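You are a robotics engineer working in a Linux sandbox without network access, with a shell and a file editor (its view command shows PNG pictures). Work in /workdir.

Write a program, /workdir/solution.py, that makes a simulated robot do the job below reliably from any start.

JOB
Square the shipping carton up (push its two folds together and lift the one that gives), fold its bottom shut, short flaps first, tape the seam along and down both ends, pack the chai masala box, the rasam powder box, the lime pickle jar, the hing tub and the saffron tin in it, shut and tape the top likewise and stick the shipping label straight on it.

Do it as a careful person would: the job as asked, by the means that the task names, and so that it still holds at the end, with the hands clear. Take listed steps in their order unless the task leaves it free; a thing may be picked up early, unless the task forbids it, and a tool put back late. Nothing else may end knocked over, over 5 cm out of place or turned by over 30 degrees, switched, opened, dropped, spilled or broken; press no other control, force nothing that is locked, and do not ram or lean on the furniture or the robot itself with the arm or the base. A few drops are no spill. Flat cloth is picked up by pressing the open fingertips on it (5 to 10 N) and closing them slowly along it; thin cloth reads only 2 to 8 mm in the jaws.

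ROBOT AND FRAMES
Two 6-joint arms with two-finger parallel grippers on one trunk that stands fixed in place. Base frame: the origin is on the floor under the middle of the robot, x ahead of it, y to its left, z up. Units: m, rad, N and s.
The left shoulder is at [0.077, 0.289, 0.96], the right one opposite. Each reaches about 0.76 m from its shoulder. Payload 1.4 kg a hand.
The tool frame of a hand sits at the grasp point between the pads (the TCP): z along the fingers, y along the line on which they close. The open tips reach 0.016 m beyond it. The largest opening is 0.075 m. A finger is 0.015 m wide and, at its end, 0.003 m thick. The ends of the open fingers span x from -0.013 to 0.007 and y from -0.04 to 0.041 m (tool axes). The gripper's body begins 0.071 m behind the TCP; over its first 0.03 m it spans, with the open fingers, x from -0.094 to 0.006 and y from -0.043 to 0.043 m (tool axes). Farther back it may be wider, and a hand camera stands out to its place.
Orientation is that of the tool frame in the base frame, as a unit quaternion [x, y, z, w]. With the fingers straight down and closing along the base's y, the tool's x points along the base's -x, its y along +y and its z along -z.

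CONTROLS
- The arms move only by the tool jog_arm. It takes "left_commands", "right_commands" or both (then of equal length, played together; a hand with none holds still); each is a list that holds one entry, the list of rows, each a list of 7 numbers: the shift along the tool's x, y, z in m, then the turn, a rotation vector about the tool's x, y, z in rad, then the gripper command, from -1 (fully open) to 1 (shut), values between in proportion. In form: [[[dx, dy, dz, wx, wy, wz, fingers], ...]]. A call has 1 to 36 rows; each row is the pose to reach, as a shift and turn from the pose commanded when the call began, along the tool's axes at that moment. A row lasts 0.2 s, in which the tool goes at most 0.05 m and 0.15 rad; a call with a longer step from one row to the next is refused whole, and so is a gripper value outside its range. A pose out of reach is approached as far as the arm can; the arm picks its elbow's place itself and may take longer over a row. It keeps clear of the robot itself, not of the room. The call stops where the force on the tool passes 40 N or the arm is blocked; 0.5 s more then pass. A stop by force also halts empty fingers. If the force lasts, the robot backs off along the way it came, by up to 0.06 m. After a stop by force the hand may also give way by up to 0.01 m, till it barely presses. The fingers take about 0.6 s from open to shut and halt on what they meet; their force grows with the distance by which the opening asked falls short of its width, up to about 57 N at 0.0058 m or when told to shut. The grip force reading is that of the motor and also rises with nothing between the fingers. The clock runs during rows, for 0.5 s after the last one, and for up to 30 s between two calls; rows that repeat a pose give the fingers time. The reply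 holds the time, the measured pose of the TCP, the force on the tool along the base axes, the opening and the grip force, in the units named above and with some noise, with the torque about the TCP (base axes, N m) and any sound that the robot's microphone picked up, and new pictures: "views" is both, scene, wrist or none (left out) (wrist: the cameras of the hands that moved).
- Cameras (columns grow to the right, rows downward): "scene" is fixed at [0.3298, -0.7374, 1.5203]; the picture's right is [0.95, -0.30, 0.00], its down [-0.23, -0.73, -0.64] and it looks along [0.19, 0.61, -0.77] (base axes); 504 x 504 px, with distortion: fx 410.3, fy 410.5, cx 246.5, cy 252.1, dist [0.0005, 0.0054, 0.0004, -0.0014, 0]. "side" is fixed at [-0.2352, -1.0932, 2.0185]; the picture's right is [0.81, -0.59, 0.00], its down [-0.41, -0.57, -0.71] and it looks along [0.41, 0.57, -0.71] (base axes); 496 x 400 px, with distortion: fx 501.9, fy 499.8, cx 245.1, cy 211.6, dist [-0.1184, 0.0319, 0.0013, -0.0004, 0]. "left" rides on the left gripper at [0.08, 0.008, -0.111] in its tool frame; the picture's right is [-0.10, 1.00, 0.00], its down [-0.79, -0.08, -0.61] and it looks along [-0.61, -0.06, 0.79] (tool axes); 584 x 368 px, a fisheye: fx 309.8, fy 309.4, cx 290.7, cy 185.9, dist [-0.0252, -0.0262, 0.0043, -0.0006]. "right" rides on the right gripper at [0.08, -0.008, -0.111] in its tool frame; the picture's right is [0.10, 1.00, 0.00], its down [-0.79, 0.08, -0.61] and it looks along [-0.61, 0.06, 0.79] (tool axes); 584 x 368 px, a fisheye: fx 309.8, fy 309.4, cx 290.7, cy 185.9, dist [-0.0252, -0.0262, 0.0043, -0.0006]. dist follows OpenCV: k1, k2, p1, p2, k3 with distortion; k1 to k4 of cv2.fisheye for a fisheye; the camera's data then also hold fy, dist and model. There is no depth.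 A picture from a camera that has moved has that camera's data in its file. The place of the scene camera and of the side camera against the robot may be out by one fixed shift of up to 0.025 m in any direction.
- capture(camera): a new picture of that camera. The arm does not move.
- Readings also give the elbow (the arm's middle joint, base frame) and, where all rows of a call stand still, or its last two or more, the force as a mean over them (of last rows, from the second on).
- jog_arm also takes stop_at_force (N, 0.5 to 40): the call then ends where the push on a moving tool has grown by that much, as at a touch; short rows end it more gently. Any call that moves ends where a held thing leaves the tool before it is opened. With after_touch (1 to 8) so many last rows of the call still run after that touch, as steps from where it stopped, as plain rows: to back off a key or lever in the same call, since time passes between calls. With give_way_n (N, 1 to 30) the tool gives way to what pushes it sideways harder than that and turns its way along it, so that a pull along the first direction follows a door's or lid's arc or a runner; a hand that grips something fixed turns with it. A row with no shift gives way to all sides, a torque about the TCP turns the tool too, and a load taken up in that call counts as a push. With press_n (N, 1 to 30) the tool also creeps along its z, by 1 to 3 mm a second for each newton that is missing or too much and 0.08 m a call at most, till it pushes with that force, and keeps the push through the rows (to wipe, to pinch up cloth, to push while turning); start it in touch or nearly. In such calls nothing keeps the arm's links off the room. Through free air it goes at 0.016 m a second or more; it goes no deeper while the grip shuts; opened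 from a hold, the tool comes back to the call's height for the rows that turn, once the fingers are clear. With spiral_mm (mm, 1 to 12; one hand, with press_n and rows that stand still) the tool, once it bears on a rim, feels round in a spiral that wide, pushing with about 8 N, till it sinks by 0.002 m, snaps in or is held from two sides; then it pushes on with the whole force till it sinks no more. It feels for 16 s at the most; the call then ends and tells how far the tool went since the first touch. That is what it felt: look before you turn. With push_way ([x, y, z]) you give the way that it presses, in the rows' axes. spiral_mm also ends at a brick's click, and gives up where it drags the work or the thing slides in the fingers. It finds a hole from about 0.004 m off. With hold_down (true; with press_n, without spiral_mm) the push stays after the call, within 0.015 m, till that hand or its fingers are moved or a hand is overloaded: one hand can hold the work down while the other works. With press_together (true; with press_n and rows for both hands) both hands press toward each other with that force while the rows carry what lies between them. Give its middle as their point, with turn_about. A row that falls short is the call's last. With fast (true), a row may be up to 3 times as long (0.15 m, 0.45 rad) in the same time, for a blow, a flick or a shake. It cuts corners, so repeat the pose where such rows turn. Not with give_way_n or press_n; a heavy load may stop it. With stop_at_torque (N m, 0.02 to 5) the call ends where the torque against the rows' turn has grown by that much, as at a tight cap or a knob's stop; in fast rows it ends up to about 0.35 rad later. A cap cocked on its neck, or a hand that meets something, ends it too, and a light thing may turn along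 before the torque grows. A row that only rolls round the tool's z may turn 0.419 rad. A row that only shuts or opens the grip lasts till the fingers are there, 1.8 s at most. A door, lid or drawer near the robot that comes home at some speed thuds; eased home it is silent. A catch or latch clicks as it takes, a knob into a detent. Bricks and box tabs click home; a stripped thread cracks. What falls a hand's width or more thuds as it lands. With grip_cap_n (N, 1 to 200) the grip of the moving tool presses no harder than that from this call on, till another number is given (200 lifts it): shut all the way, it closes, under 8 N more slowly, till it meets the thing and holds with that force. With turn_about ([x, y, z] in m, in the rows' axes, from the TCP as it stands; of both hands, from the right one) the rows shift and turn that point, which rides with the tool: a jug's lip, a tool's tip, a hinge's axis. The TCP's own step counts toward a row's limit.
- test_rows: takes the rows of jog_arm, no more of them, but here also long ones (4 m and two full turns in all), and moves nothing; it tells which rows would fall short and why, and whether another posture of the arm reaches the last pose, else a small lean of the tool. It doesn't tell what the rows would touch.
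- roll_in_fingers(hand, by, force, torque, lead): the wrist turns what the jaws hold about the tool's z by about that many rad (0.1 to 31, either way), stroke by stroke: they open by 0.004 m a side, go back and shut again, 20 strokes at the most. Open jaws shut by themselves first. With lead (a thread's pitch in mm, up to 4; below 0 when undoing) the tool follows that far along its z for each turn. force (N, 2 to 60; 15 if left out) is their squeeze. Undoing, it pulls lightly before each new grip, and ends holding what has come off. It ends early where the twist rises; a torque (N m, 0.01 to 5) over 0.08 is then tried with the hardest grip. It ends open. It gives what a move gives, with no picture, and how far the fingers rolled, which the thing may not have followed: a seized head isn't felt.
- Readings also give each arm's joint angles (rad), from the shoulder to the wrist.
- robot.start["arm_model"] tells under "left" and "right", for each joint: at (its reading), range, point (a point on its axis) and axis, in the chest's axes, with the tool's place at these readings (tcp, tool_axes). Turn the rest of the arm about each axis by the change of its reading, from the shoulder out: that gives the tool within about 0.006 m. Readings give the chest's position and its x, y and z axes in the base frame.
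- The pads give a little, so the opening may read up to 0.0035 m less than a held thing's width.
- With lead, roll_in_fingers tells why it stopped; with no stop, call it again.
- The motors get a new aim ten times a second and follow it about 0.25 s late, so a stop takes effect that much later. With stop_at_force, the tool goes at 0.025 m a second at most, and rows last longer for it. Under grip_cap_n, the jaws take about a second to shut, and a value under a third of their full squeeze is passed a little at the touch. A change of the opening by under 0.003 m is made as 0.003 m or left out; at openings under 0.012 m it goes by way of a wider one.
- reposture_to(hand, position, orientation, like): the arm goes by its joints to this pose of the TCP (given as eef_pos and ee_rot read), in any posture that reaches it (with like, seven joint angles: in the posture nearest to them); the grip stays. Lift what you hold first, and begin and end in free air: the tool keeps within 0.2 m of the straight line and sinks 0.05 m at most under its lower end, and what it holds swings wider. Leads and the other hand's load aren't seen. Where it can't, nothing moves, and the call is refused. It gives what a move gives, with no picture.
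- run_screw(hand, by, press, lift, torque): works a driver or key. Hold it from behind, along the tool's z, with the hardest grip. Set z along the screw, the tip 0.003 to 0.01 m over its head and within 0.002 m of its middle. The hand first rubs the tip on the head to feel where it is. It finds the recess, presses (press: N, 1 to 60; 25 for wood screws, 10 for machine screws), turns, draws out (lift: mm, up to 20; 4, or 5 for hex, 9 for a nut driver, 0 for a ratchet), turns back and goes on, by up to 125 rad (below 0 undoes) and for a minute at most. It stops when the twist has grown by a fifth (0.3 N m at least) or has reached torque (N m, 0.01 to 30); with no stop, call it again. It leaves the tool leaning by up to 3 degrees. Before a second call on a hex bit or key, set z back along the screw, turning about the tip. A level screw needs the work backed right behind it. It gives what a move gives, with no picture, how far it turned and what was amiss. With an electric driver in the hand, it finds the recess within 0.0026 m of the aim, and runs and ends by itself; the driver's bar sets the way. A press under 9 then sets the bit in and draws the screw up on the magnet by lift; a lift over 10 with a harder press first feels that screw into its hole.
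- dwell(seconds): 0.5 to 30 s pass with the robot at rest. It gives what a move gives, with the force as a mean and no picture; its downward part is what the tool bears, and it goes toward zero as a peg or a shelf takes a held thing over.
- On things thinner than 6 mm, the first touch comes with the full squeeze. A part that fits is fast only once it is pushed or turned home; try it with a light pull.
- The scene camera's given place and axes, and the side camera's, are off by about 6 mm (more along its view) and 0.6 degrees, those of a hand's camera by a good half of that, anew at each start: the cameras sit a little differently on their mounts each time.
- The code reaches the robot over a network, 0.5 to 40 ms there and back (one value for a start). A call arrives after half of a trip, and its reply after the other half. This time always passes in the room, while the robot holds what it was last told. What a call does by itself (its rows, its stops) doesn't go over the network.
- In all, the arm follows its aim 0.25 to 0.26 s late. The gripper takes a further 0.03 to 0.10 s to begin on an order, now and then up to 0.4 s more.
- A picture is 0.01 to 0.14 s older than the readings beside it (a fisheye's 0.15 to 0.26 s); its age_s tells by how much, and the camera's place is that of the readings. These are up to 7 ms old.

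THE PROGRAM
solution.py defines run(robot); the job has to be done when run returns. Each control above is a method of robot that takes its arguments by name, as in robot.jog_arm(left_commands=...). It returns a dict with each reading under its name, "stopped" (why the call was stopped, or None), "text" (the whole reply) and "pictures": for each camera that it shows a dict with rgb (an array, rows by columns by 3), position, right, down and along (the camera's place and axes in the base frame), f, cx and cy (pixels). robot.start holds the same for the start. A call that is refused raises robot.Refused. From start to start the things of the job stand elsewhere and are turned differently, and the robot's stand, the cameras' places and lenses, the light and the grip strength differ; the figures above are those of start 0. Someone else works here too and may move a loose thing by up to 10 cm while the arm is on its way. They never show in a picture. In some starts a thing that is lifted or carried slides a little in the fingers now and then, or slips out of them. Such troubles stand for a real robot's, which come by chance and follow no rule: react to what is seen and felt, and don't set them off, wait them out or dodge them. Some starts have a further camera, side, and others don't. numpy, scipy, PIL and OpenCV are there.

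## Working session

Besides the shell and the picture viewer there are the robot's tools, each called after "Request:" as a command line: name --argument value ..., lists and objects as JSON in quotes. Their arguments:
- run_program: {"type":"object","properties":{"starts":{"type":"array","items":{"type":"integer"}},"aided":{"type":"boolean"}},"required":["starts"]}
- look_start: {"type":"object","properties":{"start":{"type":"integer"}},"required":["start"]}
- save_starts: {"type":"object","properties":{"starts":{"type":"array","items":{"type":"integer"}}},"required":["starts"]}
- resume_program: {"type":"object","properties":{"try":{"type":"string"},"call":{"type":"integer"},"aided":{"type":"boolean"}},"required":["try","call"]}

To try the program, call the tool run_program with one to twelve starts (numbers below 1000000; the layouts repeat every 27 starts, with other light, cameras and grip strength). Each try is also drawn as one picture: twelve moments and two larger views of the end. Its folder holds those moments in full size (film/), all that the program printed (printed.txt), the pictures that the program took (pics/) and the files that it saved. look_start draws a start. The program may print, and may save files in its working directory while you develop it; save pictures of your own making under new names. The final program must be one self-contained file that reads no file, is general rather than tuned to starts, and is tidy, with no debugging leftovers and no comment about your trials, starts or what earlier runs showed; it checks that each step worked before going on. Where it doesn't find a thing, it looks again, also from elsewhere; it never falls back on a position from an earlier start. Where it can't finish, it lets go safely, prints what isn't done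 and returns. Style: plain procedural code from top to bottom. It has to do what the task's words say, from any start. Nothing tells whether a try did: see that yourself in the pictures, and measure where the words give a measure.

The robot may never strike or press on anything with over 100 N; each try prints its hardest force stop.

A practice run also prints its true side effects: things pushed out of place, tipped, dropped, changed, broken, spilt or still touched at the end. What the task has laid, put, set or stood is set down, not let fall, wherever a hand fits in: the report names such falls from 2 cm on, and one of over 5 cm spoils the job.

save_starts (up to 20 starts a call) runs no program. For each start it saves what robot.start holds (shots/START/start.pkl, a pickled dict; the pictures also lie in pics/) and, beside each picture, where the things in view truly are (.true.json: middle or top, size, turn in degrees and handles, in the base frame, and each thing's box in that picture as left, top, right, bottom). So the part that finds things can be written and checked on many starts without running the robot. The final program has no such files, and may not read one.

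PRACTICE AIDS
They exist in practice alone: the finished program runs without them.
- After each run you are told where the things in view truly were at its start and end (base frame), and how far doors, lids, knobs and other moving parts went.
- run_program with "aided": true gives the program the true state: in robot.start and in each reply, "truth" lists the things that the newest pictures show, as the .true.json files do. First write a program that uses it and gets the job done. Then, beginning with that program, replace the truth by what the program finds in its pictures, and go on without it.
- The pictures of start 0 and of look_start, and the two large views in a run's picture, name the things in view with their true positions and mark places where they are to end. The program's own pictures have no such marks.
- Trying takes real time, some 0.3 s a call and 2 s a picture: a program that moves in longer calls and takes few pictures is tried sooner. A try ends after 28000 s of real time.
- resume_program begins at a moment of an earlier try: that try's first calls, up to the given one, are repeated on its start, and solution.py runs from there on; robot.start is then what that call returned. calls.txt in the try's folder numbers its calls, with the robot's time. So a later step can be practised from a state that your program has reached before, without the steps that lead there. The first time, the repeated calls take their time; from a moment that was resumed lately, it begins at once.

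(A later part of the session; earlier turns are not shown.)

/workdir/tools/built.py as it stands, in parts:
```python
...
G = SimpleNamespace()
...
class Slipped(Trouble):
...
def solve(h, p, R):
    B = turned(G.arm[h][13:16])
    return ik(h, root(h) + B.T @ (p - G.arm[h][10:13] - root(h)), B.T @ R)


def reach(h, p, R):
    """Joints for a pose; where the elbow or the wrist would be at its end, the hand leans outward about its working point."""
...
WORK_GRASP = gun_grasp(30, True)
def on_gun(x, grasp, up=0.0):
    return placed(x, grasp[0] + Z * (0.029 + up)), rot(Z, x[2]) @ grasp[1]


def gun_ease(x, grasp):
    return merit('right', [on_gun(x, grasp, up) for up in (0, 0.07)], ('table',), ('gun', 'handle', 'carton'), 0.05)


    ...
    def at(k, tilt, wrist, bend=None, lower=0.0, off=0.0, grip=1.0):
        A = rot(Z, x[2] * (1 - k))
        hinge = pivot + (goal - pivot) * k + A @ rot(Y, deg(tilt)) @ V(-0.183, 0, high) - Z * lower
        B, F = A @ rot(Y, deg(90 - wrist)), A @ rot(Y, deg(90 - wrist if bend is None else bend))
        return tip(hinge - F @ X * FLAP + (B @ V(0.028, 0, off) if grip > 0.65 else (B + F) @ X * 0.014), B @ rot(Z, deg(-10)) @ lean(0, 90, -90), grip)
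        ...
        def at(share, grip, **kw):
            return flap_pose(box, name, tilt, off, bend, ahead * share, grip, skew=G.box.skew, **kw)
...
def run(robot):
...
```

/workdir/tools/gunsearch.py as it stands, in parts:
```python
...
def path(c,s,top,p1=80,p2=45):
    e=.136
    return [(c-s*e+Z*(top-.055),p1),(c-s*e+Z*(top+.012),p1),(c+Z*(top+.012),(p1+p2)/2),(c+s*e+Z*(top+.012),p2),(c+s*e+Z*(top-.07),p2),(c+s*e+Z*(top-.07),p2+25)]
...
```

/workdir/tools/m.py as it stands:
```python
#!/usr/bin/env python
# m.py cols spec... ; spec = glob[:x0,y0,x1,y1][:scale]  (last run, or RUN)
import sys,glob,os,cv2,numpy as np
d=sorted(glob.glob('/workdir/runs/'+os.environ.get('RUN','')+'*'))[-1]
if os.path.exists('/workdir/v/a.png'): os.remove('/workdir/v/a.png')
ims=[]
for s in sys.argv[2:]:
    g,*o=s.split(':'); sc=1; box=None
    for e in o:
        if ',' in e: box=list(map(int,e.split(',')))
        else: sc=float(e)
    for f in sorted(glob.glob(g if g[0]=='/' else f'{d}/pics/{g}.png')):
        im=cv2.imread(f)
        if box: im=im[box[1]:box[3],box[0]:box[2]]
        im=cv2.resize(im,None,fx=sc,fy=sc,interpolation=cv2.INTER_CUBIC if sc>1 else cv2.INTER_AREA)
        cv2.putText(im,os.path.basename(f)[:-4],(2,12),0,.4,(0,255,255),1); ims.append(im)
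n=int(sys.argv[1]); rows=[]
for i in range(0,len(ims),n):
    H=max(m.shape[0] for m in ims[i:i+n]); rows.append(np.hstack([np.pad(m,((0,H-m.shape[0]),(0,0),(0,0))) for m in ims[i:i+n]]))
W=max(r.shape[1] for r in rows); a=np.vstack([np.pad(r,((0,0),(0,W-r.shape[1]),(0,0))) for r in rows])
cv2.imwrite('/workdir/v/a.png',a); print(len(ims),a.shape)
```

```bash
cd /workdir; sed -n 1,192p src/things.py
```

```text
from calib import *
from scipy.optimize import minimize

# Least and greatest hue (degrees) and saturation of the colours that things are told by.
HUES = {'red': (-14, 9, 0.3, 1), 'orange': (10, 23, 0.55, 1), 'tape': (20, 38, 0.53, 1), 'card': (24, 41, 0.27, 0.9), 'yellow': (41, 58, 0.6, 1),
        'cream': (42, 62, 0.22, 0.55), 'lime': (75, 124, 0.25, 1), 'green': (128, 168, 0.27, 1)}
# Length, breadth, height, whether it is round, and colours.
GOODS = {'hing tub': (0.04, 0.04, 0.062, True, 'yellow red'), 'saffron tin': (0.046, 0.046, 0.036, True, 'red'),
         'lime pickle jar': (0.052, 0.052, 0.07, True, 'lime cream'), 'chai masala box': (0.056, 0.034, 0.075, False, 'green'),
         'rasam powder box': (0.056, 0.034, 0.075, False, 'orange')}


def colours(cam):
    """A picture's pixels by colour."""
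    if 'colours' not in cam:
        brown(cam)
        hue, sat, val = cv2.split(cv2.cvtColor(cam['im'] / 255, cv2.COLOR_RGB2HSV))
        hue = (hue + 40) % 360 - 40
        px = project(cam, ground(0.34, 0.72, -0.7, 0.34, TABLE, 0.006))
        px = px[in_view(cam, px, 2)].astype(int)
        s, v = sat[px[:, 1], px[:, 0]], val[px[:, 1], px[:, 0]]
        v = v[(s < 0.09) & (v > 0.33)]
        if len(v) > 600:
            G.level[cam['name']] = np.percentile(v, 60)
        level = G.level.get(cam['name'], 0.55)
        C = {name: (hue > a) & (hue < b) & (sat > c) & (sat <= d) & (val > 0.3 * level) for name, (a, b, c, d) in HUES.items()}
        C['red'] &= (val > 0.65 * level) | (sat > 0.7)
        C['white'] = (sat < 0.25) & (val > min(1.35 * level, 0.92))
        C['paper'] = C['white'] | ((sat > 0.08) & (sat < 0.27) & (hue > 20) & (hue < 65) & (val > 1.05 * level))
        C['table'] = (sat < 0.12) & (val > 0.65 * level) & ~C['paper']
        C['drab'] = C['table'] | ((sat < 0.27) & (hue > 5) & (hue < 45) & (val > 0.6 * level) & ~C['white'])
        C['dark'] = (sat < 0.35) & (val < 0.6 * level)
        cam['colours'] = C
    return cam['colours']


def votes(cam, kind):
    """Where a picture speaks for a thing (1) and against it (-1); kind is 'its colours / colours that cannot hide it'."""
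    if kind not in cam:
        C = colours(cam)
        yes, no = (sum((C[name] for name in names.split()), np.zeros(cam['rgb'].shape[:2], np.float32)) > 0 for names in kind.split('/'))
        cam[kind] = cv2.GaussianBlur((yes.astype(np.float32) - (no & ~yes)) * unhidden(cam), (0, 0), 0.8)
    return cam[kind]


def placed(x, P):
    """Points of a thing that stands on the table at x = (x, y, turn)."""
    return V(x[0], x[1], TABLE) + np.asarray(P) @ rot(Z, x[2]).T


def sweep(cams, stamp, turns, area, avoid=()):
    """The place in an area at which some points [(kind, x, y, z)] of a thing best match the pictures."""
    cell, rim = 0.005, 0.005 * math.ceil(max(math.hypot(x, y) for _, x, y, _ in stamp) / 0.005 + 1)
    maps = {}
    for kind, z in {(e[0], e[3]) for e in stamp}:
        P = ground(area[0] - rim, area[1] + rim, area[2] - rim, area[3] + rim, TABLE + z, cell)
        maps[kind, z] = 0
        for cam in cams:
            px = project(cam, P)
            maps[kind, z] += sample(votes(cam, kind), px) * (in_view(cam, px, 2) & ((P - cam['p']) @ cam['R'][:, 2] > 0))
    k = round(rim / cell)
    P = P[k:-k, k:-k]
    free = np.ones(P.shape[:2])
    for x, y, r in avoid:
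        free *= np.hypot(P[..., 0] - x, P[..., 1] - y) > r
    best = (-np.inf, None)
    for t in np.radians(turns):
        total = 0
        for kind, x, y, z in stamp:
            i, j = k + np.round(rot(Z, t)[:2, :2] @ V(x, y) / cell).astype(int)
            total = total + maps[kind, z][i:i + P.shape[0], j:j + P.shape[1]]
        total = cv2.GaussianBlur(total * free / len(stamp), (0, 0), 1.0) - 100 * (1 - free)
        i = np.unravel_index(total.argmax(), total.shape)
        if total[i] > best[0]:
            best = (total[i], V(*P[i][:2], t))
    return best[1]


def windows(cams, parts, margin):
    """For each picture that shows the parts, the votes round them at a scale that suits their size."""
    out = []
    for cam in cams:
        P = np.vstack([np.vstack(lumps) for lumps in parts.values()])
        if ((P - cam['p']) @ cam['R'][:, 2]).max() < 0.03:
            continue
        px, H, W = project(cam, P), *cam['rgb'].shape[:2]
        pad = margin * cam['f'][0] / np.linalg.norm(P.mean(0) - cam['p']) + 2
        lo, hi = np.maximum(px.min(0) - pad, 0).astype(int), np.minimum(px.max(0) + pad, (W, H)).astype(int)
        if (hi - lo).min() > 4:
            k = int(np.clip(400 / (hi - lo).max(), 1, 4))
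            out.append((cam, lo, k, {kind: cv2.resize(votes(cam, kind)[lo[1]:hi[1], lo[0]:hi[0]], None, fx=k, fy=k) for kind in parts}))
    return out


def outlines(window, parts):
    """For each kind, a window's votes and the mask of the convex lumps of that kind."""
    cam, lo, k, crops = window
    for kind, lumps in parts.items():
        px = np.clip(((project(cam, np.vstack(lumps)) - lo + 0.5) * k - 0.5) * 16, -3e5, 3e5).astype(np.int32)
        mask, i = np.zeros(crops[kind].shape, np.uint8), 0
        for lump in lumps:
            cv2.fillConvexPoly(mask, cv2.convexHull(px[i:i + len(lump)]), 1, cv2.LINE_8, 4)
            i += len(lump)
        yield crops[kind], mask


def match(cams, shape, x, steps, margin=0.04):
    """Moves a shape's unknowns x till its outline best matches the pictures.

    shape(x) gives {kind: [points of a convex lump]}. Returns x, the share of the votes inside the outline that
    speak for it, and the share of the outline that they fill in the best picture."""
    x, steps = np.array(x, float), np.array(steps, float)
    for scale in (1.0, 0.3):
        wins = windows(cams, shape(x), margin)
        if not wins:
            return x, 0.0, 0.0

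        def lack(d):
            parts = shape(x + d * steps)
            return 2.0 * d @ d - sum(cv2.mean(crop, mask)[0] * cv2.countNonZero(mask) / w[2] ** 2 for w in wins for crop, mask in outlines(w, parts))
        simplex = np.vstack([np.zeros(len(x)), np.eye(len(x)) * scale]) - scale / (len(x) + 1)
        x = x + steps * minimize(lack, simplex[0], method='Nelder-Mead', options=dict(initial_simplex=simplex, xatol=0.03, fatol=1e9, maxfev=70 * len(x))).x
    tally = np.array([sum(V(np.maximum(crop[mask > 0], 0).sum(), np.abs(crop[mask > 0]).sum(), mask.sum()) for crop, mask in outlines(w, shape(x))) / w[2] ** 2 for w in wins])
    return x, tally[:, 0].sum() / (tally[:, 1].sum() + 1), (tally[:, 0] / (tally[:, 2] + 30)).max()


def find_good(cams, name, area=(0.2, 0.85, -0.35, 0.46)):
    """Place (x, y, turn) of one of the goods, or None."""
    a, b, high, is_round, hues = GOODS[name]
    kind = hues + ' / drab'
    own = hues.split()[0] + ' / drab red yellow'
    stamp = [(kind, x, y, high * 0.5) for x, y in ((0.012, 0), (-0.012, 0), (0, 0.012), (0, -0.012))] + [(kind, 0, 0, high * 0.9), (kind, 0, 0, high * 0.1)]
    stamp += [(own, 0, 0, high * (0.95 if 'lime' in own else 0.2))] * 4
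    avoid = [(*G.at[n][:2], 0.03) for n in GOODS if n != name and n in G.at]
    avoid += [(*placed(G.at['gun'], V(x, -0.01, 0))[:2], 0.06) for x in (-0.12, -0.05, 0.04) if 'gun' in G.at]
    x = sweep(cams, stamp, [0], area, avoid)
    body = drum(0, 0, a / 2, 0, high) if is_round else cuboid(-a / 2, a / 2, -b / 2, b / 2, 0, high)
    if is_round:
        x, pure, full = match(cams, lambda x: {kind: [placed((*x, 0), body)]}, x[:2], (0.008, 0.008), 0.02)
        x = V(*x, 0)
    else:
        x, pure, full = max((match(cams, lambda x: {kind: [placed(x, body)]}, (*x[:2], t), (0.008, 0.008, 0.5), 0.02) for t in (0, 1.05, 2.1)), key=lambda e: e[1] + e[2])
    log('   found', name, x.round(4), round(pure, 2), round(full, 2))  # dev
    return x if pure > 0.65 and full > 0.4 else None


def gun_shape(x):
    return {'tape red / table': [placed(x, drum(0.039, 0.008, 0.054, 0.005, 0.053))],
            'red / table card': [placed(x, cuboid(-0.1535, -0.025, -0.029, -0.009, 0.013, 0.045)), placed(x, drum(0.039, 0.008, 0.038, 0.053, 0.055))]}


def find_gun(cams, area=(0.3, 0.8, -0.8, -0.3)):
    """Place (x, y, turn) of the tape gun as it lies on its side, or None."""
    stamp = [('red / table card', x, -0.019, 0.04) for x in (-0.14, -0.11, -0.08, -0.05)] + [('red / table card', 0.039, 0.008, 0.055)] * 2
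    stamp += [('tape / table', 0.039 + 0.046 * math.cos(a), 0.008 + 0.046 * math.sin(a), 0.052) for a in (0, 1.6, 3.1, 4.7)]
    x, pure, full = match(cams, gun_shape, sweep(cams, stamp, range(-180, 180, 6), area), (0.006, 0.006, 0.06), 0.02)
    log('   found gun', x.round(4), round(pure, 2), round(full, 2))  # dev
    return x if pure > 0.8 and full > 0.4 else None


def find_label(cams, area=(0.35, 0.85, -0.15, 0.4)):
    """Middle and heading (from its free end into the feeder) of the label, or None."""
    stamp = [('white /', x, y, 0.075) for x in (-0.048, -0.024, 0, 0.024, 0.048) for y in (-0.03, 0.03)]
    stamp += [('/ white', x, y, 0.075) for x in (-0.048, -0.024, 0, 0.024, 0.048) for y in (-0.05, 0.05)]
    stamp += [('dark / white', 0.072, y, 0.075) for y in (-0.03, 0, 0.03)] + [('/ white', -0.07, y, 0.075) for y in (-0.03, 0, 0.03)]

    def shape(x):
        return {'white / table': [placed(x, cuboid(-0.057, 0.057, -0.038, 0.038, 0.075, 0.075))]}
    avoid = [(*placed(G.at['leaflet'], V(x, y, 0))[:2], 0.09) for x in (0.05, 0.15) for y in np.linspace(-0.18, 0.18, 7)]
    x, pure, full = match(cams, shape, sweep(cams, stamp, range(-90, 90, 6), area, avoid), (0.005, 0.005, 0.08), 0.02)
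    log('   found label', x.round(4), round(pure, 2), round(full, 2))  # dev
    return x if pure > 0.55 and full > 0.4 else None


def find_leaflet(cams):
    """Middle of the leaflet's front edge on the table, and the way it leans back."""
    stamp = [('paper / table', 0.02, y, 0.027) for y in np.linspace(-0.19, 0.19, 7)] + [('table / paper', -0.015, y, 0) for y in np.linspace(-0.19, 0.19, 7)]
    stamp += [('table / paper', 0.02, y, 0.027) for y in (-0.23, 0.23)]
    return sweep(cams, stamp, range(-24, 25, 2), (0.6, 0.95, -0.5, 0.1))


def find_edge(cams, axis, lo, hi, along):
    """Where along an axis (0 or 1), between lo and hi, the table top ends."""
    u, v = np.meshgrid(np.arange(min(lo, hi) - 0.016, max(lo, hi) + 0.016, 0.002), np.arange(*along, 0.01), indexing='ij')
    P = np.stack([*((u, v), (v, u))[axis], np.full(u.shape, TABLE)], -1)
    step = 0
    for cam in cams:
        px = project(cam, P)
        top = sample(votes(cam, 'table /'), px)[::int(np.sign(hi - lo))]
        seen = (in_view(cam, px, 2) & ((P - cam['p']) @ cam['R'][:, 2] > 0))[::int(np.sign(hi - lo))]
        step = step + sum(((top[8 + k:len(top) - 8 + k] - top[8 - k:len(top) - 8 - k]) * (seen[16:] & seen[:-16])).sum(1) for k in (2, 4, 8))
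    return u[::int(np.sign(hi - lo)), 0][8 + step.argmax()]
```

```bash
cd /workdir; grep -E "places|err gun|gripped gun|gun at hover" runs/098_start1/log.txt | head -8; grep -E "places|err gun|gripped gun|gun at hover" runs/098_start3/log.txt | head -6; sed -n '194,199p' runs/098_start1/calls.txt | cut -c1-300; ls runs/098_start1/pics | sed -n '100,130p' | tr '\n' ' '
```

```text
[25 50s]      err gun [-3.  1.] 0 tilt 0
[25 50s]    places [ 0.42 -0.32] [ 0.44 -0.14] [ 0.43   -0.67    0.4363] [ 0.29   0.356 -0.85 ]
[31 58s]    gun at hover [ 0.002 -0.001 -0.005] 0.9027 0.8919
[31 58s]      err gun [-1. -0.] 0 tilt 0
[35 64s]    gripped gun 0.0218 49.8
[43 74s]      err gun [  0. -10.] 1 tilt 0
[196 343s]    gun at hover [-0.009  0.008 -0.015] 0.9948 0.9022
[196 343s]      err gun [-8. -2.] 0 tilt 0
[25 50s]      err gun [-2.  2.] 1 tilt 0
[25 50s]    places [ 0.445 -0.3  ] [ 0.44 -0.14] [ 0.43   -0.65    0.4363] [ 0.292  0.362 -0.834]
[31 58s]    gun at hover [-0.001 -0.002 -0.024] 0.9676 0.8614
[31 58s]      err gun [-3.  0.] 0 tilt 0
[49 82s]    gun at hover [ 0.002 -0.    -0.007] 0.9877 0.8552
[49 82s]      err gun [-1. -0.] 0 tilt 0
194 343.1 s capture
195 343.2 s capture
196 343.2 s capture
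197 345.1 s jog_arm
198 346.0 s jog_arm
199 347.0 s jog_arm
118_scene.png 119_side.json 119_side.png 140_left.json 140_left.png 141_right.json 141_right.png 142_scene.json 142_scene.png 143_side.json 143_side.png 152_left.json 152_left.png 153_right.json 153_right.png 154_scene.json 154_scene.png 155_side.json 155_side.png 162_left.json 162_left.png 163_right.json 163_right.png 164_scene.json 164_scene.png 165_side.json 165_side.png 171_left.json 171_left.png 172_right.json 172_right.png 
```

```bash
cd /workdir; RUN=098_start1/ ; RUN=098_start1 python3 - <<'E'
import subprocess,os
print(subprocess.run("ls runs/098_start1/pics | grep png | sed -n '75,100p' | tr '\n' ' '",shell=True,capture_output=True,text=True).stdout)
E
sed -n '189,212p' runs/098_start1/calls.txt | tr '\n' ';'; ls runs/098_start1/film; tail -5 runs/098_start1/printed.txt | cut -c1-300
```

```text
205_scene.png 206_side.png 207_right.png 217_right.png 218_scene.png 219_side.png 224_right.png 225_scene.png 226_side.png 233_right.png 236_right.png 238_right.png 239_scene.png 240_side.png 244_right.png 245_scene.png 246_side.png 252_right.png 254_right.png 257_right.png 258_scene.png 259_side.png 263_right.png 264_scene.png 265_side.png 271_right.png 
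189 330.9 s capture;190 338.8 s jog_arm;191 341.2 s jog_arm;192 342.1 s jog_arm;193 343.1 s jog_arm;194 343.1 s capture;195 343.2 s capture;196 343.2 s capture;197 345.1 s jog_arm;198 346.0 s jog_arm;199 347.0 s jog_arm;200 348.4 s jog_arm;201 356.2 s jog_arm;202 357.9 s jog_arm;203 358.0 s capture;204 361.6 s jog_arm;205 361.6 s capture;206 366.2 s jog_arm;207 366.2 s capture;208 366.3 s capture;209 366.3 s capture;210 371.7 s jog_arm;211 372.7 s jog_arm;212 373.6 s jog_arm;00_0s.png
01_38s.png
02_70s.png
03_114s.png
04_175s.png
05_225s.png
06_302s.png
07_362s.png
08_394s.png
09_445s.png
10_481s.png
11_526s.png
```

```bash
cd /workdir; RUN=098_start1 python3 tools/m.py 2 '19[0-9]_right' '19[0-9]_scene' '20[0-9]_scene' '21[0-9]_right'
```

```text
Traceback (most recent call last):
  File "/workdir/tools/m.py", line 20, in <module>
    W=max(r.shape[1] for r in rows); a=np.vstack([np.pad(r,((0,0),(0,W-r.shape[1]),(0,0))) for r in rows])
ValueError: max() iterable argument is empty
```

View /workdir/v/a.png

```text
The path /workdir/v/a.png does not exist. Please provide a valid path.
```

```bash
cd /workdir; sed -i "s|^d=sorted(glob.glob('/workdir/runs/'+os.environ.get('RUN','')+'\*'))\[-1\]|d='/workdir/runs/'+os.environ.get('RUN','-'); d=d if os.path.isdir(d) else sorted(glob.glob('/workdir/runs/'+os.environ.get('RUN','')+'*'))[-1]|" tools/m.py; RUN=098_start1 python3 tools/m.py 2 '19[0-9]_right' '19[0-9]_scene' '20[0-9]_scene' '21[0-9]_right'
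```

```text
4 (1008, 1088, 3)
```

View /workdir/v/a.png

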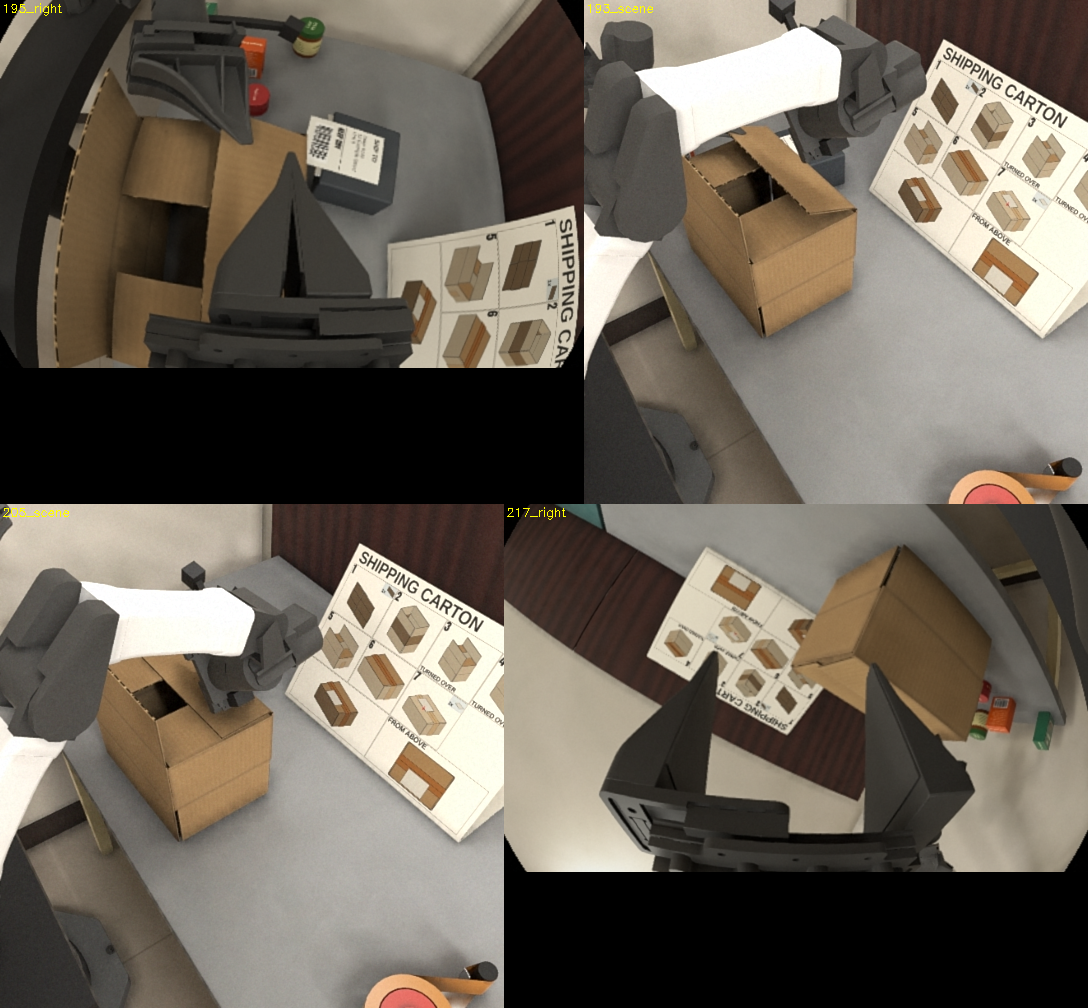

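```bash
cd /workdir; RUN=098_start1 python3 tools/m.py 2 '224_right' '226_side' '244_right' '246_side'; awk '/== ckpt 4/{f=1} f' runs/098_start1/log.txt | head -12 | cut -c1-150
```

```text
4 (800, 1080, 3)
[189 331s] == ckpt 4 call 189 15:45:48 cpu 11
[189 331s] == 4 taping the bottom
[196 343s]    gun at hover [-0.009  0.008 -0.015] 0.9948 0.9022
[196 343s]      err gun [-8. -2.] 0 tilt 0
[209 366s]    found gun [ 0.4399 -0.6766  0.5772] 0.97 0.87
[215 374s]    gun at hover [-0.008 -0.001 -0.037] 0.9921 0.9428
[215 374s]      err gun [-9. -3.] 0 tilt 0
[227 394s]    found gun [ 0.4381 -0.6815  0.8798] 0.98 0.86
[233 403s]    gun at hover [-0.004  0.    -0.028] 0.9879 0.8493
[233 403s]      err gun [-6. -3.] 0 tilt 0
[245 419s]    found gun [ 0.4348 -0.6962  1.2147] 0.98 0.87
[245 419s]    !! eased right 12 [ 0.435 -0.752  0.836]
```

View /workdir/v/a.png

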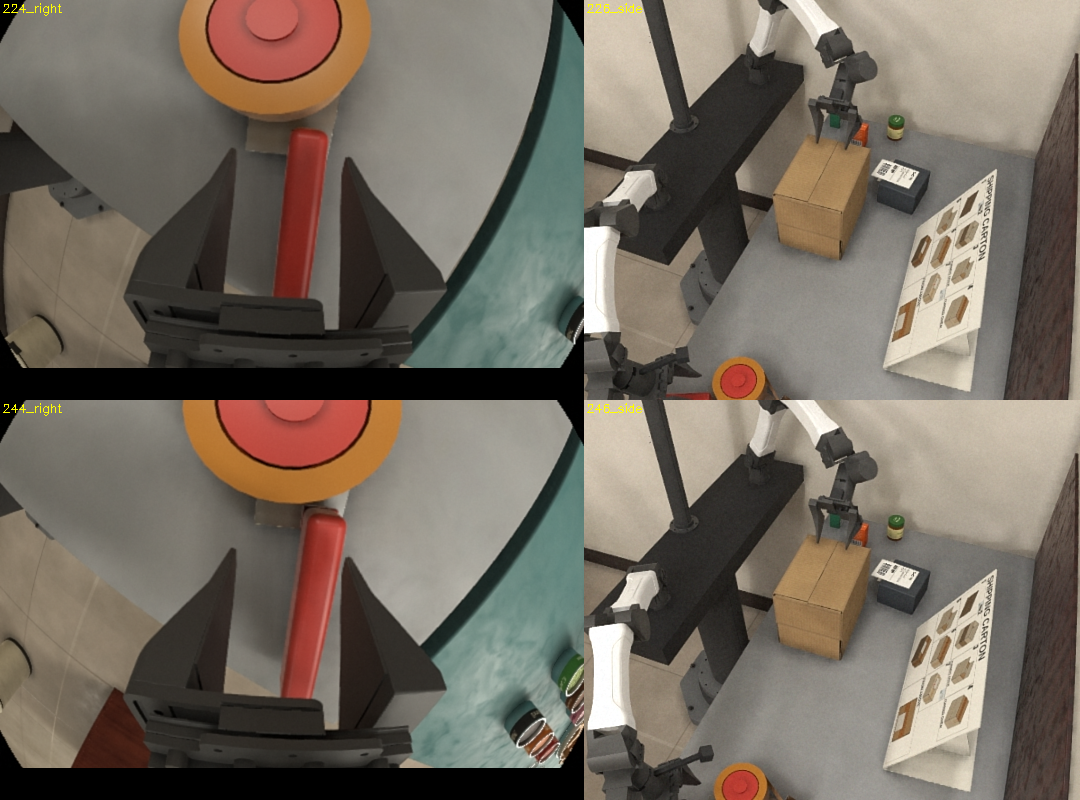

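```bash
cd /workdir; cat > tools/ld.py <<'E'
import sys,pickle,glob
sys.path.insert(0,'/workdir/tools')
import built
from built import *
class Quiet:
    def __getattr__(s,n): return lambda *a,**k: None
def load(run,ck):
    d=pickle.load(open(f'/workdir/runs/{run}/ck_{ck}.pkl','rb')); spy=d.pop('_spy'); G.__dict__.update(d); G.spy=Quiet(); return spy
E
cat > /tmp/a.py <<'E'
import sys; sys.path.insert(0,'/workdir/tools')
from ld import *
for run in ('098_start1','098_start3','098_start37','098_start0','098_start9'):
    load(run,4)
    x=G.at['gun']; print(run,x,G.rack,G.bench,'ease',gun_ease(x,WORK_GRASP),gun_ease(G.rack,WORK_GRASP))
    for up in (0.07,0):
        p,R=on_gun(x,WORK_GRASP,up); q,m=solve('right',p,R); reach('right',p,R); print('  ',q.round(2),round(m,2),G.eased)
E
python3 /tmp/a.py
```

```text
098_start1 [ 0.43   -0.67    0.4363] [ 0.43   -0.67    0.4363] [ 0.42 -0.32] ease 0.02411777979243095 0.02411777979243095
   [-1.15  1.14  0.83  1.17  1.05  1.56] 0.36 0
   [-1.15  1.25  0.9   1.    1.05  1.56] 0.5 0
098_start3 [ 0.43   -0.65    0.4363] [ 0.43   -0.65    0.4363] [ 0.445 -0.3  ] ease 0.025 0.025
   [-1.12  1.04  1.02  1.07  1.06  1.59] 0.46 0
   [-1.12  1.16  1.07  0.9   1.06  1.59] 0.47 0
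098_start37 [ 0.43   -0.67    0.4363] [ 0.43   -0.67    0.4363] [ 0.42 -0.32] ease 0.022384713819031447 0.022384713819031447
   [-1.15  1.15  0.81  1.2   1.06  1.56] 0.34 0
   [-1.15  1.25  0.88  1.02  1.06  1.56] 0.5 0
098_start0 [ 0.43   -0.65    0.4363] [ 0.43   -0.65    0.4363] [ 0.453 -0.28 ] ease 0.025 0.025
   [-1.1   1.04  1.03  1.05  1.06  1.62] 0.44 0
   [-1.1   1.17  1.08  0.87  1.06  1.62] 0.44 0
098_start9 [ 0.43   -0.63    0.4363] [ 0.43   -0.63    0.4363] [ 0.42 -0.26] ease 0.025 0.025
   [-1.1   0.95  1.2   0.98  1.05  1.61] 0.45 0
   [-1.1   1.08  1.25  0.8   1.05  1.61] 0.45 0
```

```bash
cd /workdir; grep -v "! eased" runs/098_start2/log.txt | awk '/== ckpt 1/{f=1} f' | cut -c1-170 | head -50; echo -----; grep -v "! eased" runs/098_start7/log.txt | cut -c1-170 | tail -32
```

```text
[43 73s] == ckpt 1 call 43 15:40:02 cpu 6
[43 73s] == 1 squaring the carton up
[48 78s]    flat [ 0.527 -0.202] 5 0.97/0.98 err [-1.  1.] 1
[48 78s]    drag [ 0.527 -0.202  0.094] 0.025 -0.05 {'left': [array([12., 10.]), array([12., 10.])], 'right': [array([12., 30.]), array([12., 10.])]}
[48 78s]    in the way ['chai masala box']
[54 83s]    found chai masala box [0.4351 0.085  0.7381] 0.94 0.63
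[54 83s]      err chai masala box [3. 1.] 6 tilt 0
[56 86s]    >> stopped in row 2 (left hand): the force on the tool passed its limit at 40 N (the readings are from after the stop); the commanded [-0.7, 1.1, 3.2] [0.1, 0
[60 93s]    gripped chai masala box 0 0.056
[71 107s]    found chai masala box [0.4168 0.0867 1.5947] 0.71 0.66
[77 111s]    found chai masala box [0.4231 0.0889 1.7436] 0.57 0.56
[85 123s]    found chai masala box [0.4158 0.0872 1.5735] 0.71 0.66
[91 127s]    found chai masala box [0.4213 0.0912 1.715 ] 0.56 0.54
[99 139s]    found chai masala box [0.4155 0.0864 1.5519] 0.71 0.66
[105 143s]    found chai masala box [0.422  0.0892 1.7388] 0.56 0.56
[113 155s]    found chai masala box [ 0.4152  0.0875 -1.5685] 0.7 0.65
[119 159s]    found chai masala box [0.4237 0.0877 1.737 ] 0.57 0.57
[127 171s]    found chai masala box [0.4152 0.0871 1.5658] 0.71 0.66
[133 175s]    found chai masala box [0.4237 0.087  1.7209] 0.57 0.58
[141 187s]    found chai masala box [0.4156 0.0867 1.5801] 0.71 0.65
[141 187s] TROUBLE the chai masala box could not be picked up
-----
[25 50s]    found hing tub [0.4071 0.2507 0.    ] 0.99 0.78
[25 50s]      err hing tub [ 7. -1.]  tilt 0
[25 50s]    found saffron tin [0.4179 0.1762 0.    ] 0.99 0.8
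[25 50s]      err saffron tin [ 6. -0.]  tilt 0
[25 50s]    found lime pickle jar [0.4281 0.0903 0.    ] 0.94 0.69
[25 50s]      err lime pickle jar [3. 0.]  tilt 0
[25 50s]    found chai masala box [0.3752 0.0214 3.0287] 0.91 0.66
[25 50s]      err chai masala box [4. 0.] -7 tilt 0
[25 50s]    found rasam powder box [ 0.5781  0.2076 -0.7912] 0.96 0.83
[25 50s]      err rasam powder box [ 6. -2.] -1 tilt 0
[25 50s]    found label [0.6401 0.0472 0.4673] 0.85 0.74
[25 50s]      err label [ 4. -3.] 0 tilt 0
[25 50s]    clear 0.02298 0.06425
[25 50s]    places [ 0.42 -0.28] [ 0.44 -0.14] [ 0.43   -0.65    0.4363] [ 0.302  0.364 -0.836]
[31 57s]    gun at hover [-0.002 -0.002 -0.004] 0.9693 0.8145
[31 57s]      err gun [-6. -2.] -1 tilt 0
[35 62s]    gripped gun 0.0218 50.8
[43 74s]      err gun [-4.  1.] 0 tilt 0
[43 74s]    in the way ['chai masala box']
[49 78s]    found chai masala box [0.3701 0.0283 0.846 ] 0.81 0.58
[49 78s]      err chai masala box [-1.  7.] 48 tilt 0
[55 87s]    found chai masala box [0.3768 0.0242 3.1286] 0.92 0.79
[55 87s]      err chai masala box [6. 3.] -2 tilt 0
[61 95s]    found chai masala box [0.3769 0.0246 2.0642] 0.78 0.59
[61 95s]      err chai masala box [6. 4.] -63 tilt 0
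[67 104s]    found chai masala box [0.3756 0.0241 0.0349] 0.95 0.68
[67 104s]      err chai masala box [5. 3.] 1 tilt 0
[73 111s]    found chai masala box [0.3776 0.0264 2.0852] 0.79 0.59
[73 111s]      err chai masala box [7. 5.] -61 tilt 0
[79 119s]    found chai masala box [0.3758 0.0246 0.0205] 0.95 0.69
[79 119s]      err chai masala box [5. 4.] 0 tilt 0
[79 119s] TROUBLE the chai masala box could not be picked up
```

```bash
cd /workdir; grep -v "! eased" runs/098_start9/log.txt | awk '/== ckpt 5/{f=1} f' | cut -c1-150 | grep -v "found\|err " | head -36; echo -----; grep -v "! eased" runs/098_start12/log.txt | awk '/== ckpt 1/{f=1} f' | cut -c1-200 | tail -50
```

```text
[275 487s] == ckpt 5 call 275 15:48:50 cpu 13
[275 487s] == 5 turning it over
[276 495s]      ~  [0.352, -0.141, 0.876] yaw -91
[285 508s]      ~  [0.352, -0.134, 0.876] yaw -91
[286 516s]      ~  [0.475, -0.138, 0.993] yaw -94 tilt 170
[287 519s]      ~  [0.486, -0.142, 0.915] yaw -92 tilt 180
[288 521s]      ~  [0.486, -0.141, 0.915] yaw -92 tilt 180
[293 529s] == ckpt 6 call 293 15:49:28 cpu 14
[293 529s] == 6 packing
[293 529s]    slot saffron tin 0.002 -72 [  0.023 -45.     49.      0.046]
[304 541s]    gripped saffron tin 0.0448 0.046
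[308 552s]    >> stopped in row 15 (left hand): the arm was blocked (hand on something outside); the commanded pose is now the measured one [-1.5, -0.
[309 558s]    >> stopped in row 27 (left hand): the arm was blocked (hand on something outside); the commanded pose is now the measured one [-1.9, 1.5
[309 558s]    put saffron tin 0.0448 [-0. -0. -1.]
[315 565s]    slot hing tub 0.004 -97 [ 0.024  0.    49.     0.04 ]
[326 580s]    gripped hing tub 0.039 0.04
[331 595s]    >> stopped in row 15 (left hand): the arm was blocked (hand on something outside); the commanded pose is now the measured one [-8.2, 8.7
[332 604s]    >> stopped in row 36 (left hand): the arm was blocked; the commanded pose is now the measured one [-7.3, 9.5, -2.6] [0.2, 0.1, -0.2]
[332 604s]    put hing tub 0.0391 [ 2.  1. -1.]
[333 604s]    >> heard: thud, thud
[337 609s]    slot lime pickle jar 0.009 -63 [ 0.025  0.    26.     0.052]
[347 623s]    gripped lime pickle jar 0.0515 0.052
[351 634s]    >> stopped in row 15 (left hand): the arm was blocked; the commanded pose is now the measured one [-4.0, 4.0, -2.4] [0.5, 1.7, 0.2]
[352 641s]    >> stopped in row 33 (left hand): the arm was blocked; the commanded pose is now the measured one [-3.0, 1.6, 1.6] [0.1, 2.0, -0.3]
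[352 641s]    put lime pickle jar 0.0521 [ 2.  2. -1.]
[357 647s]    slot chai masala box 0.007 -85 [   0.006 -116.566   18.       0.034]
[376 674s]    slot chai masala box 0.007 -85 [  0.004 241.567  18.      0.034]
[389 691s]    slot chai masala box 0.007 -85 [  0.004 241.543  18.      0.034]
[399 702s]    gripped chai masala box 0.0333 0.034
[403 712s]    >> stopped in row 14 (left hand): the arm was blocked; the commanded pose is now the measured one [-2.0, 0.3, 0.7] [0.3, 1.3, 0.2]
[404 717s]    >> stopped in row 24 (left hand): the arm was blocked; the commanded pose is now the measured one [-1.8, 0.0, 3.5] [0.3, -0.5, 0.0]
[404 717s]    put chai masala box 0.0334 [ 2.  1. -1.]
[409 722s]    slot rasam powder box -0.007 -105 [  0.009 -75.712  18.      0.034]
[420 734s]    gripped rasam powder box 0.0331 0.034
[424 744s]    >> heard: thud
[425 745s]    >> stopped in row 3 (left hand): the arm was blocked; the commanded pose is now the measured one [-2.2, 2.0, 6.2] [-0.7, 0.3, -0.4]
-----
[54 110s] == 1 squaring the carton up
[59 114s]    flat [ 0.509 -0.077] 265 0.97/0.96 err [-0.  2.] 0
[59 114s]    drag [ 0.509 -0.077 -1.659] 0.025 0 {'left': [array([12., 20.]), array([ 12., -10.])], 'right': [array([12., 10.]), array([12., 20.])]}
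[66 130s]    short of [-37. -40.  -0.] [ 0. -5.  0.]
[67 132s]    >> stopped in row 7 (left hand): the force on the tool passed its limit at 40 N (the readings are from after the stop); the commanded [1.4, -2.3, 0.4] [3.0, -0.4, 0.2]
[68 133s]    short of [31. 29. -0.] [3. 3. 0.]
[69 135s]    short of [ 6.  0. -0.] [ 4. -1.  0.]
[75 142s]    flat [ 0.481 -0.234] -49 0.97/0.96 err [ -59. -313.] -1
[75 142s]    drag [ 0.481 -0.234 -0.849] 0.025 -0.05 {'left': [array([-10.,  40.]), array([12., 10.])], 'right': [array([ 12., -10.]), array([12., 10.])]}
[82 156s]    short of [-14.  -4.  -0.] [11. -4.  0.]
[83 158s]    short of [-1. -0. -0.] [-2. -0.  0.]
[89 164s]    flat [ 0.452 -0.219] 2 0.97/0.97 err [-117. -283.] 1
[89 164s]    in the way ['hing tub']
[94 167s]    found hing tub [0.3441 0.1154 0.    ] 0.98 0.87
[94 167s]      err hing tub [-337.  387.]  tilt 0
[99 174s]    gripped hing tub 0.0388 0.04
[105 183s]    put hing tub 0.0388 [ 1.  2. -0.]
[114 200s]    crack 29 0.403 0.007 0.039
[116 206s]    94 [-3.  2.  8.] [  5. -55.  44.]
[117 208s]    99 [-0.  6.  8.] [ -2. -98.  42.]
[120 216s]    138 [ -8.  24. -23.]
[127 224s]    lying [ 0.412 -0.072] [11. 73.] 0.99/0.96 err [-192.   10.] | leftW=16 [0.433, -0.154, 0.742] yaw 101 tilt 0
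[127 224s] == ckpt 2 call 127 15:42:53 cpu 10
[127 224s] == 2 standing it up
[128 229s]    >> right hand out of reach, approached as far as the arm can: row 15 (row 15: the arm would meet the robot's body; short by 0.029 m a
[128 229s] CRASH Traceback (most recent call last):
  File "solution.py", line 2319, in devrun
    log('==',i,name); spy.watch=i in watch; spy.pics=i in pics; step(); ckpt(i+1)
                                                                ~~~~^^
  File "solution.py", line 1667, in stand_up
    travel({'right': reach[0]}, grip=-1.0)
    ~~~~~~^^^^^^^^^^^^^^^^^^^^^^^^^^^^^^^^
  File "solution.py", line 545, in travel
    if not drive({h: [(q, grips[h]) for q in way + way[-1:] * hold]}, 0, **kw):
           ~~~~~^^^^^^^^^^^^^^^^^^^^^^^^^^^^^^^^^^^^^^^^^^^^^^^^^^^^^^^^^^^^^^
  File "solution.py", line 357, in drive
    anchor(h)
    ~~~~~~^^^
  File "solution.py", line 252, in anchor
    G.r = G.robot.reposture_to(hand=h, position=G.r[h + '_eef_pos'], orientation=G.r[h + '_ee_rot'], like=G.r[h + '_joint angles'])
          ~~~~~~~~~~~~~~~~~~~~^^^^^^^^^^^^^^^^^^^^^^^^^^^^^^^^^^^^^^^^^^^^^^^^^^^^^^^^^^^^^^^^^^^^^^^^^^^^^^^^^^^^^^^^^^^^^^^^^^^^^
  File "solution.py", line 2248, in call
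    r=fn(**kw); s.n+=1
    return self._answer()
           ~~~~~~~~~~~~^^
Refused: it found no way there; nothing moved
```

```bash
cd /workdir; cat src/calib.py; grep -v "! eased" runs/098_start12/log.txt | head -12 | cut -c1-170; grep -H "frame off" runs/0[789]*/log.txt | grep -E "start(12|13)/" | cut -c1-100
```

```text
from vision import *

# Poses (place, heading, tilt, roll) from which the hands look at the flat carton to calibrate the arms.
SURVEY = {'left': [(0.55, 0.1, 0.91, -20, 20, 30), (0.28, 0.12, 0.92, -30, 0, 90), (0.33, 0.17, 0.91, -110, 50, -10),
                   (0.55, 0.08, 0.99, -60, 70, 80), (0.42, 0.1, 0.94, -20, 70, 70), (0.47, 0.08, 0.92, -10, 60, 60),
                   (0.29, 0.03, 1.0, -90, 60, -70), (0.39, 0.16, 0.94, -100, 50, -110), (0.41, 0.08, 0.94, -110, 10, -120)],
          'right': [(0.33, -0.19, 0.91, -120, 10, -90), (0.46, -0.19, 1.06, 30, 50, 110), (0.31, -0.54, 0.91, 100, 10, 110),
                    (0.5, -0.44, 0.91, 60, 50, 10), (0.33, -0.35, 0.91, 70, 50, 10), (0.29, -0.4, 0.98, 40, 0, -40),
                    (0.58, -0.31, 1.07, -20, 30, -110), (0.41, -0.39, 0.91, 10, 60, -60), (0.39, -0.39, 0.92, -30, 40, -70)]}
ASIDE = {'left': (V(0.3, 0.2, 1.0), lean(-20, 25)), 'right': (V(0.28, -0.42, 1.0), lean(-20, 20))}


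def locate_flat():
    """The flat carton as the fixed camera sees it; where it does not, it looks again with the hands drawn back."""
    for _ in range(3):
        cam = snap('scene')
        flat = find_flat([cam])
        if flat is not None:
            flat[2] += math.pi * (slot_side(cam, flat) < 0)
            return flat
        swing(ASIDE)
    raise Trouble('the flat carton is not to be seen')


def place_fixed(name, flat):
    """Corrects a fixed camera's place by its view of the flat carton."""
    cam = snap(name)
    seen = sight_flat(cam, flat)
    if seen:
        A, c = rot(Z, flat[2]), V(*flat[:2], TABLE)
        gap = np.r_[seen[0] - A.T @ (cam['p'] - c), rotvec(seen[1] @ cam['R'].T @ A)]
        W = seen[2].T @ seen[2]
        x = np.linalg.solve(W + np.diag(V(.015, .015, .015, .008, .008, .008) ** -2), W @ gap)
        G.fixed[name] = (cam['p'] + A @ x[:3], turned(A @ x[3:]) @ cam['R'])


def calibrate():
    """Calibrates arms and cameras on the flat carton; returns the carton's place."""
    for name in G.r['pictures']:
        learn_cast(view(name))
    G.watchers = [name for name in G.r['pictures'] if name not in HANDS]
    flat = locate_flat()
    for _ in range(3):
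        shots, before = [], flat
        for i in range(len(SURVEY['left'])):
            swing({h: (V(*SURVEY[h][i][:3]), lean(*SURVEY[h][i][3:])) for h in HANDS}, grip=1.0, hold=2, views='wrist')
            shots += [view(h) for h in HANDS]
        G.empty = {h: G.r[h + '_grasp_force'] for h in HANDS}
        swing(ASIDE)
        flat = locate_flat()
        log('   flat again', before, flat)  # dev
        if np.linalg.norm((flat - before)[:2]) < 0.018 and math.cos(flat[2] - before[2]) > 0.995:
            break
    for s in shots:
        s['seen'] = sight_flat(s, flat)
    own = {h: [s for s in shots if s['name'] == h] for h in HANDS}
    flat, rms = adjust(shots, {h: (own[h][0], finger_tip(own[h])) for h in HANDS}, flat)
    log('calibrated', flat, rms, [sum(s['seen'] is not None for s in own[h]) for h in HANDS], G.empty)  # dev
    G.spy.framed(flat)  # dev
    for h in HANDS:
        resync(h)
    for name in G.watchers:
        place_fixed(name, flat)
    return flat
[0 0s] == 0 clearing the table
[12 36s]    flat again [ 0.53  -0.07   1.501] [ 0.535  -0.085   4.6426]
[23 72s]    flat again [ 0.535  -0.085   4.6426] [ 0.535  -0.08    4.6426]
[23 72s] calibrated [ 0.509  -0.0791  4.6223] 2.033 [7, 7] {'left': 43.4, 'right': 42.6}
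[23 72s] frame off [-4. -2.] -179.9
[36 86s]    found gun [ 0.5432 -0.4683  0.5299] 0.92 0.81
[36 86s]      err gun [  68. -783.] 179 tilt 0
[36 86s]    found hing tub [0.3425 0.1165 0.    ] 0.96 0.83
[36 86s]      err hing tub [-338.  388.]  tilt 0
[36 86s]    found saffron tin [0.5935 0.316  0.    ] 0.91 0.74
[36 86s]      err saffron tin [168. 788.]  tilt 0
[36 86s]    found lime pickle jar [0.4283 0.1723 0.    ] 0.96 0.8
runs/081_start12/log.txt:[10 34s] frame off [-2. -0.] -0.1
runs/082_start12/log.txt:[10 34s] frame off [-2. -0.] 0
runs/094_start12/log.txt:[10 34s] frame off [-2. -0.] -0
runs/098_start12/log.txt:[23 72s] frame off [-4. -2.] -179.9
```

```bash
cd /workdir; for s in 9 37; do grep -v "! eased" runs/098_start$s/log.txt | awk '/== ckpt 4/{f=1} /== ckpt 6/{f=0} f' | cut -c1-150 | grep -v "heard\|gun [lts]" | tail -22; echo; done
```

```text
[194 337s]    gun at hover [0.002 0.003 0.007] 0.982 0.8532
[194 337s]      err gun [2. 2.] 0 tilt 0
[198 342s]    gripped gun 0.0219 57.4
[215 376s]    box [ 0.469 -0.119] 6 far=93 near=89 1.00/0.97 err [-1.  2.] -2 | 
[218 386s]    short of [-8. -5.  1.] [-3. -1. -1.]
[219 387s]    short of [-3. -2.  1.] [-2. -1. -1.]
[224 392s]    box [ 0.443 -0.14 ] 47 0.99/0.98 err [1. 1.] 0 | 
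[256 458s]    laid True
[259 458s]    box [ 0.44  -0.139] 47 0.99/0.98 err [-1.  3.] 0 | 
[262 468s]    short of [-10.  -6.   1.] [ 0. -7. -1.]
[263 469s]    short of [ 2. -2.  1.] [ 1. -3. -1.]
[268 474s]    box [ 0.435 -0.135] -1 1.00/0.98 err [-2.  3.] 0 | 
[275 487s]      err gun [-1. -6.] -4 tilt 0
[275 487s] == ckpt 5 call 275 15:48:50 cpu 13
[275 487s] == 5 turning it over
[276 495s]      ~  [0.352, -0.141, 0.876] yaw -91
[281 497s]    box [ 0.435 -0.135] -1 0.99/0.97 err [-2.  3.] -1 | 
[285 508s]      ~  [0.352, -0.134, 0.876] yaw -91
[286 516s]      ~  [0.475, -0.138, 0.993] yaw -94 tilt 170
[287 519s]      ~  [0.486, -0.142, 0.915] yaw -92 tilt 180
[288 521s]      ~  [0.486, -0.141, 0.915] yaw -92 tilt 180
[293 529s]    box [ 0.436 -0.135] -2 0.98/0.94 err [-47.   2.] 0 | 

[190 355s]    short of [5. 0. 2.] [ 7. -2. -2.]
[191 356s]    short of [ 0. -1.  3.] [ 2. -4. -3.]
[196 362s]    box [ 0.411 -0.142] 43 0.99/0.98 err [0. 2.] -1 | 
[221 413s]    laid True
[224 413s]    box [ 0.416 -0.147] 45 0.99/0.98 err [-0.  2.] 1 | 
[227 423s]    short of [ 0. -1.  2.] [ 4. -4. -2.]
[232 428s]    box [ 0.413 -0.143] 1 1.00/0.98 err [-1.  2.] -1 | 
[239 440s]      err gun [-6. -4.] -4 tilt 0
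[239 440s] == ckpt 5 call 239 15:48:07 cpu 13
[239 440s] == 5 turning it over
[240 448s]      ~  [0.333, -0.149, 0.876] yaw -88
[245 450s]    box [ 0.411 -0.142] 3 1.00/0.98 err [-3.  4.] 1 | 
[249 462s]      ~  [0.334, -0.144, 0.877] yaw -88
[250 469s]      ~  [0.473, -0.155, 0.93] yaw -93 tilt 137
[251 473s]      ~  [0.499, -0.148, 0.832] yaw -87 tilt 104
[252 475s]      ~  [0.479, -0.145, 0.792] yaw -82
[257 482s]    box [ 0.385 -0.155] 9 1.00/0.98 err [-3.  1.] 0 | 
[259 491s]      ~ leftT=6 [0.48, -0.148, 0.795] yaw -85
[260 493s]      ~ leftT=4 [0.499, -0.158, 0.796] yaw -95
[260 493s]    short of [-3.  3.  0.] [ 1.  2. -0.]
[261 495s]      ~  [0.499, -0.161, 0.792] yaw -95
[266 502s]    box [ 0.403 -0.152] -3 1.00/0.98 err [-4. -0.] 2 | 
```

```bash
cd /workdir; grep -E "found label|clear|places" runs/098_start9/log.txt | head -3;  grep -E "found label|clear|places" runs/098_start37/log.txt | head -3; ls runs/098_start9/pics | grep png | awk -F_ '$1>=325 && $1<=360' | tr '\n' ' '; ls runs/098_start9/film
```

```text
[0 0s] == 0 clearing the table
[25 51s]    found label [0.6212 0.0941 0.4989] 0.82 0.65
[25 51s]    clear 0.01939 0.04516
[0 0s] == 0 clearing the table
[25 51s]    found label [0.522  0.0546 0.2028] 0.83 0.68
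[25 51s]    clear 0.01295 0.01315
326_left.png 327_right.png 328_scene.png 329_side.png 333_left.png 334_scene.png 335_side.png 350_right.png 351_scene.png 352_side.png 356_left.png 357_scene.png 358_side.png 00_0s.png
01_58s.png
02_123s.png
03_205s.png
04_324s.png
05_415s.png
06_564s.png
07_647s.png
08_695s.png
09_756s.png
10_802s.png
11_828s.png
```

```bash
cd /workdir; RUN=098_start9 python3 tools/m.py 2 '326_left' '329_side' '327_right' '328_scene:60,60,440,400'
```

```text
4 (768, 1080, 3)
```

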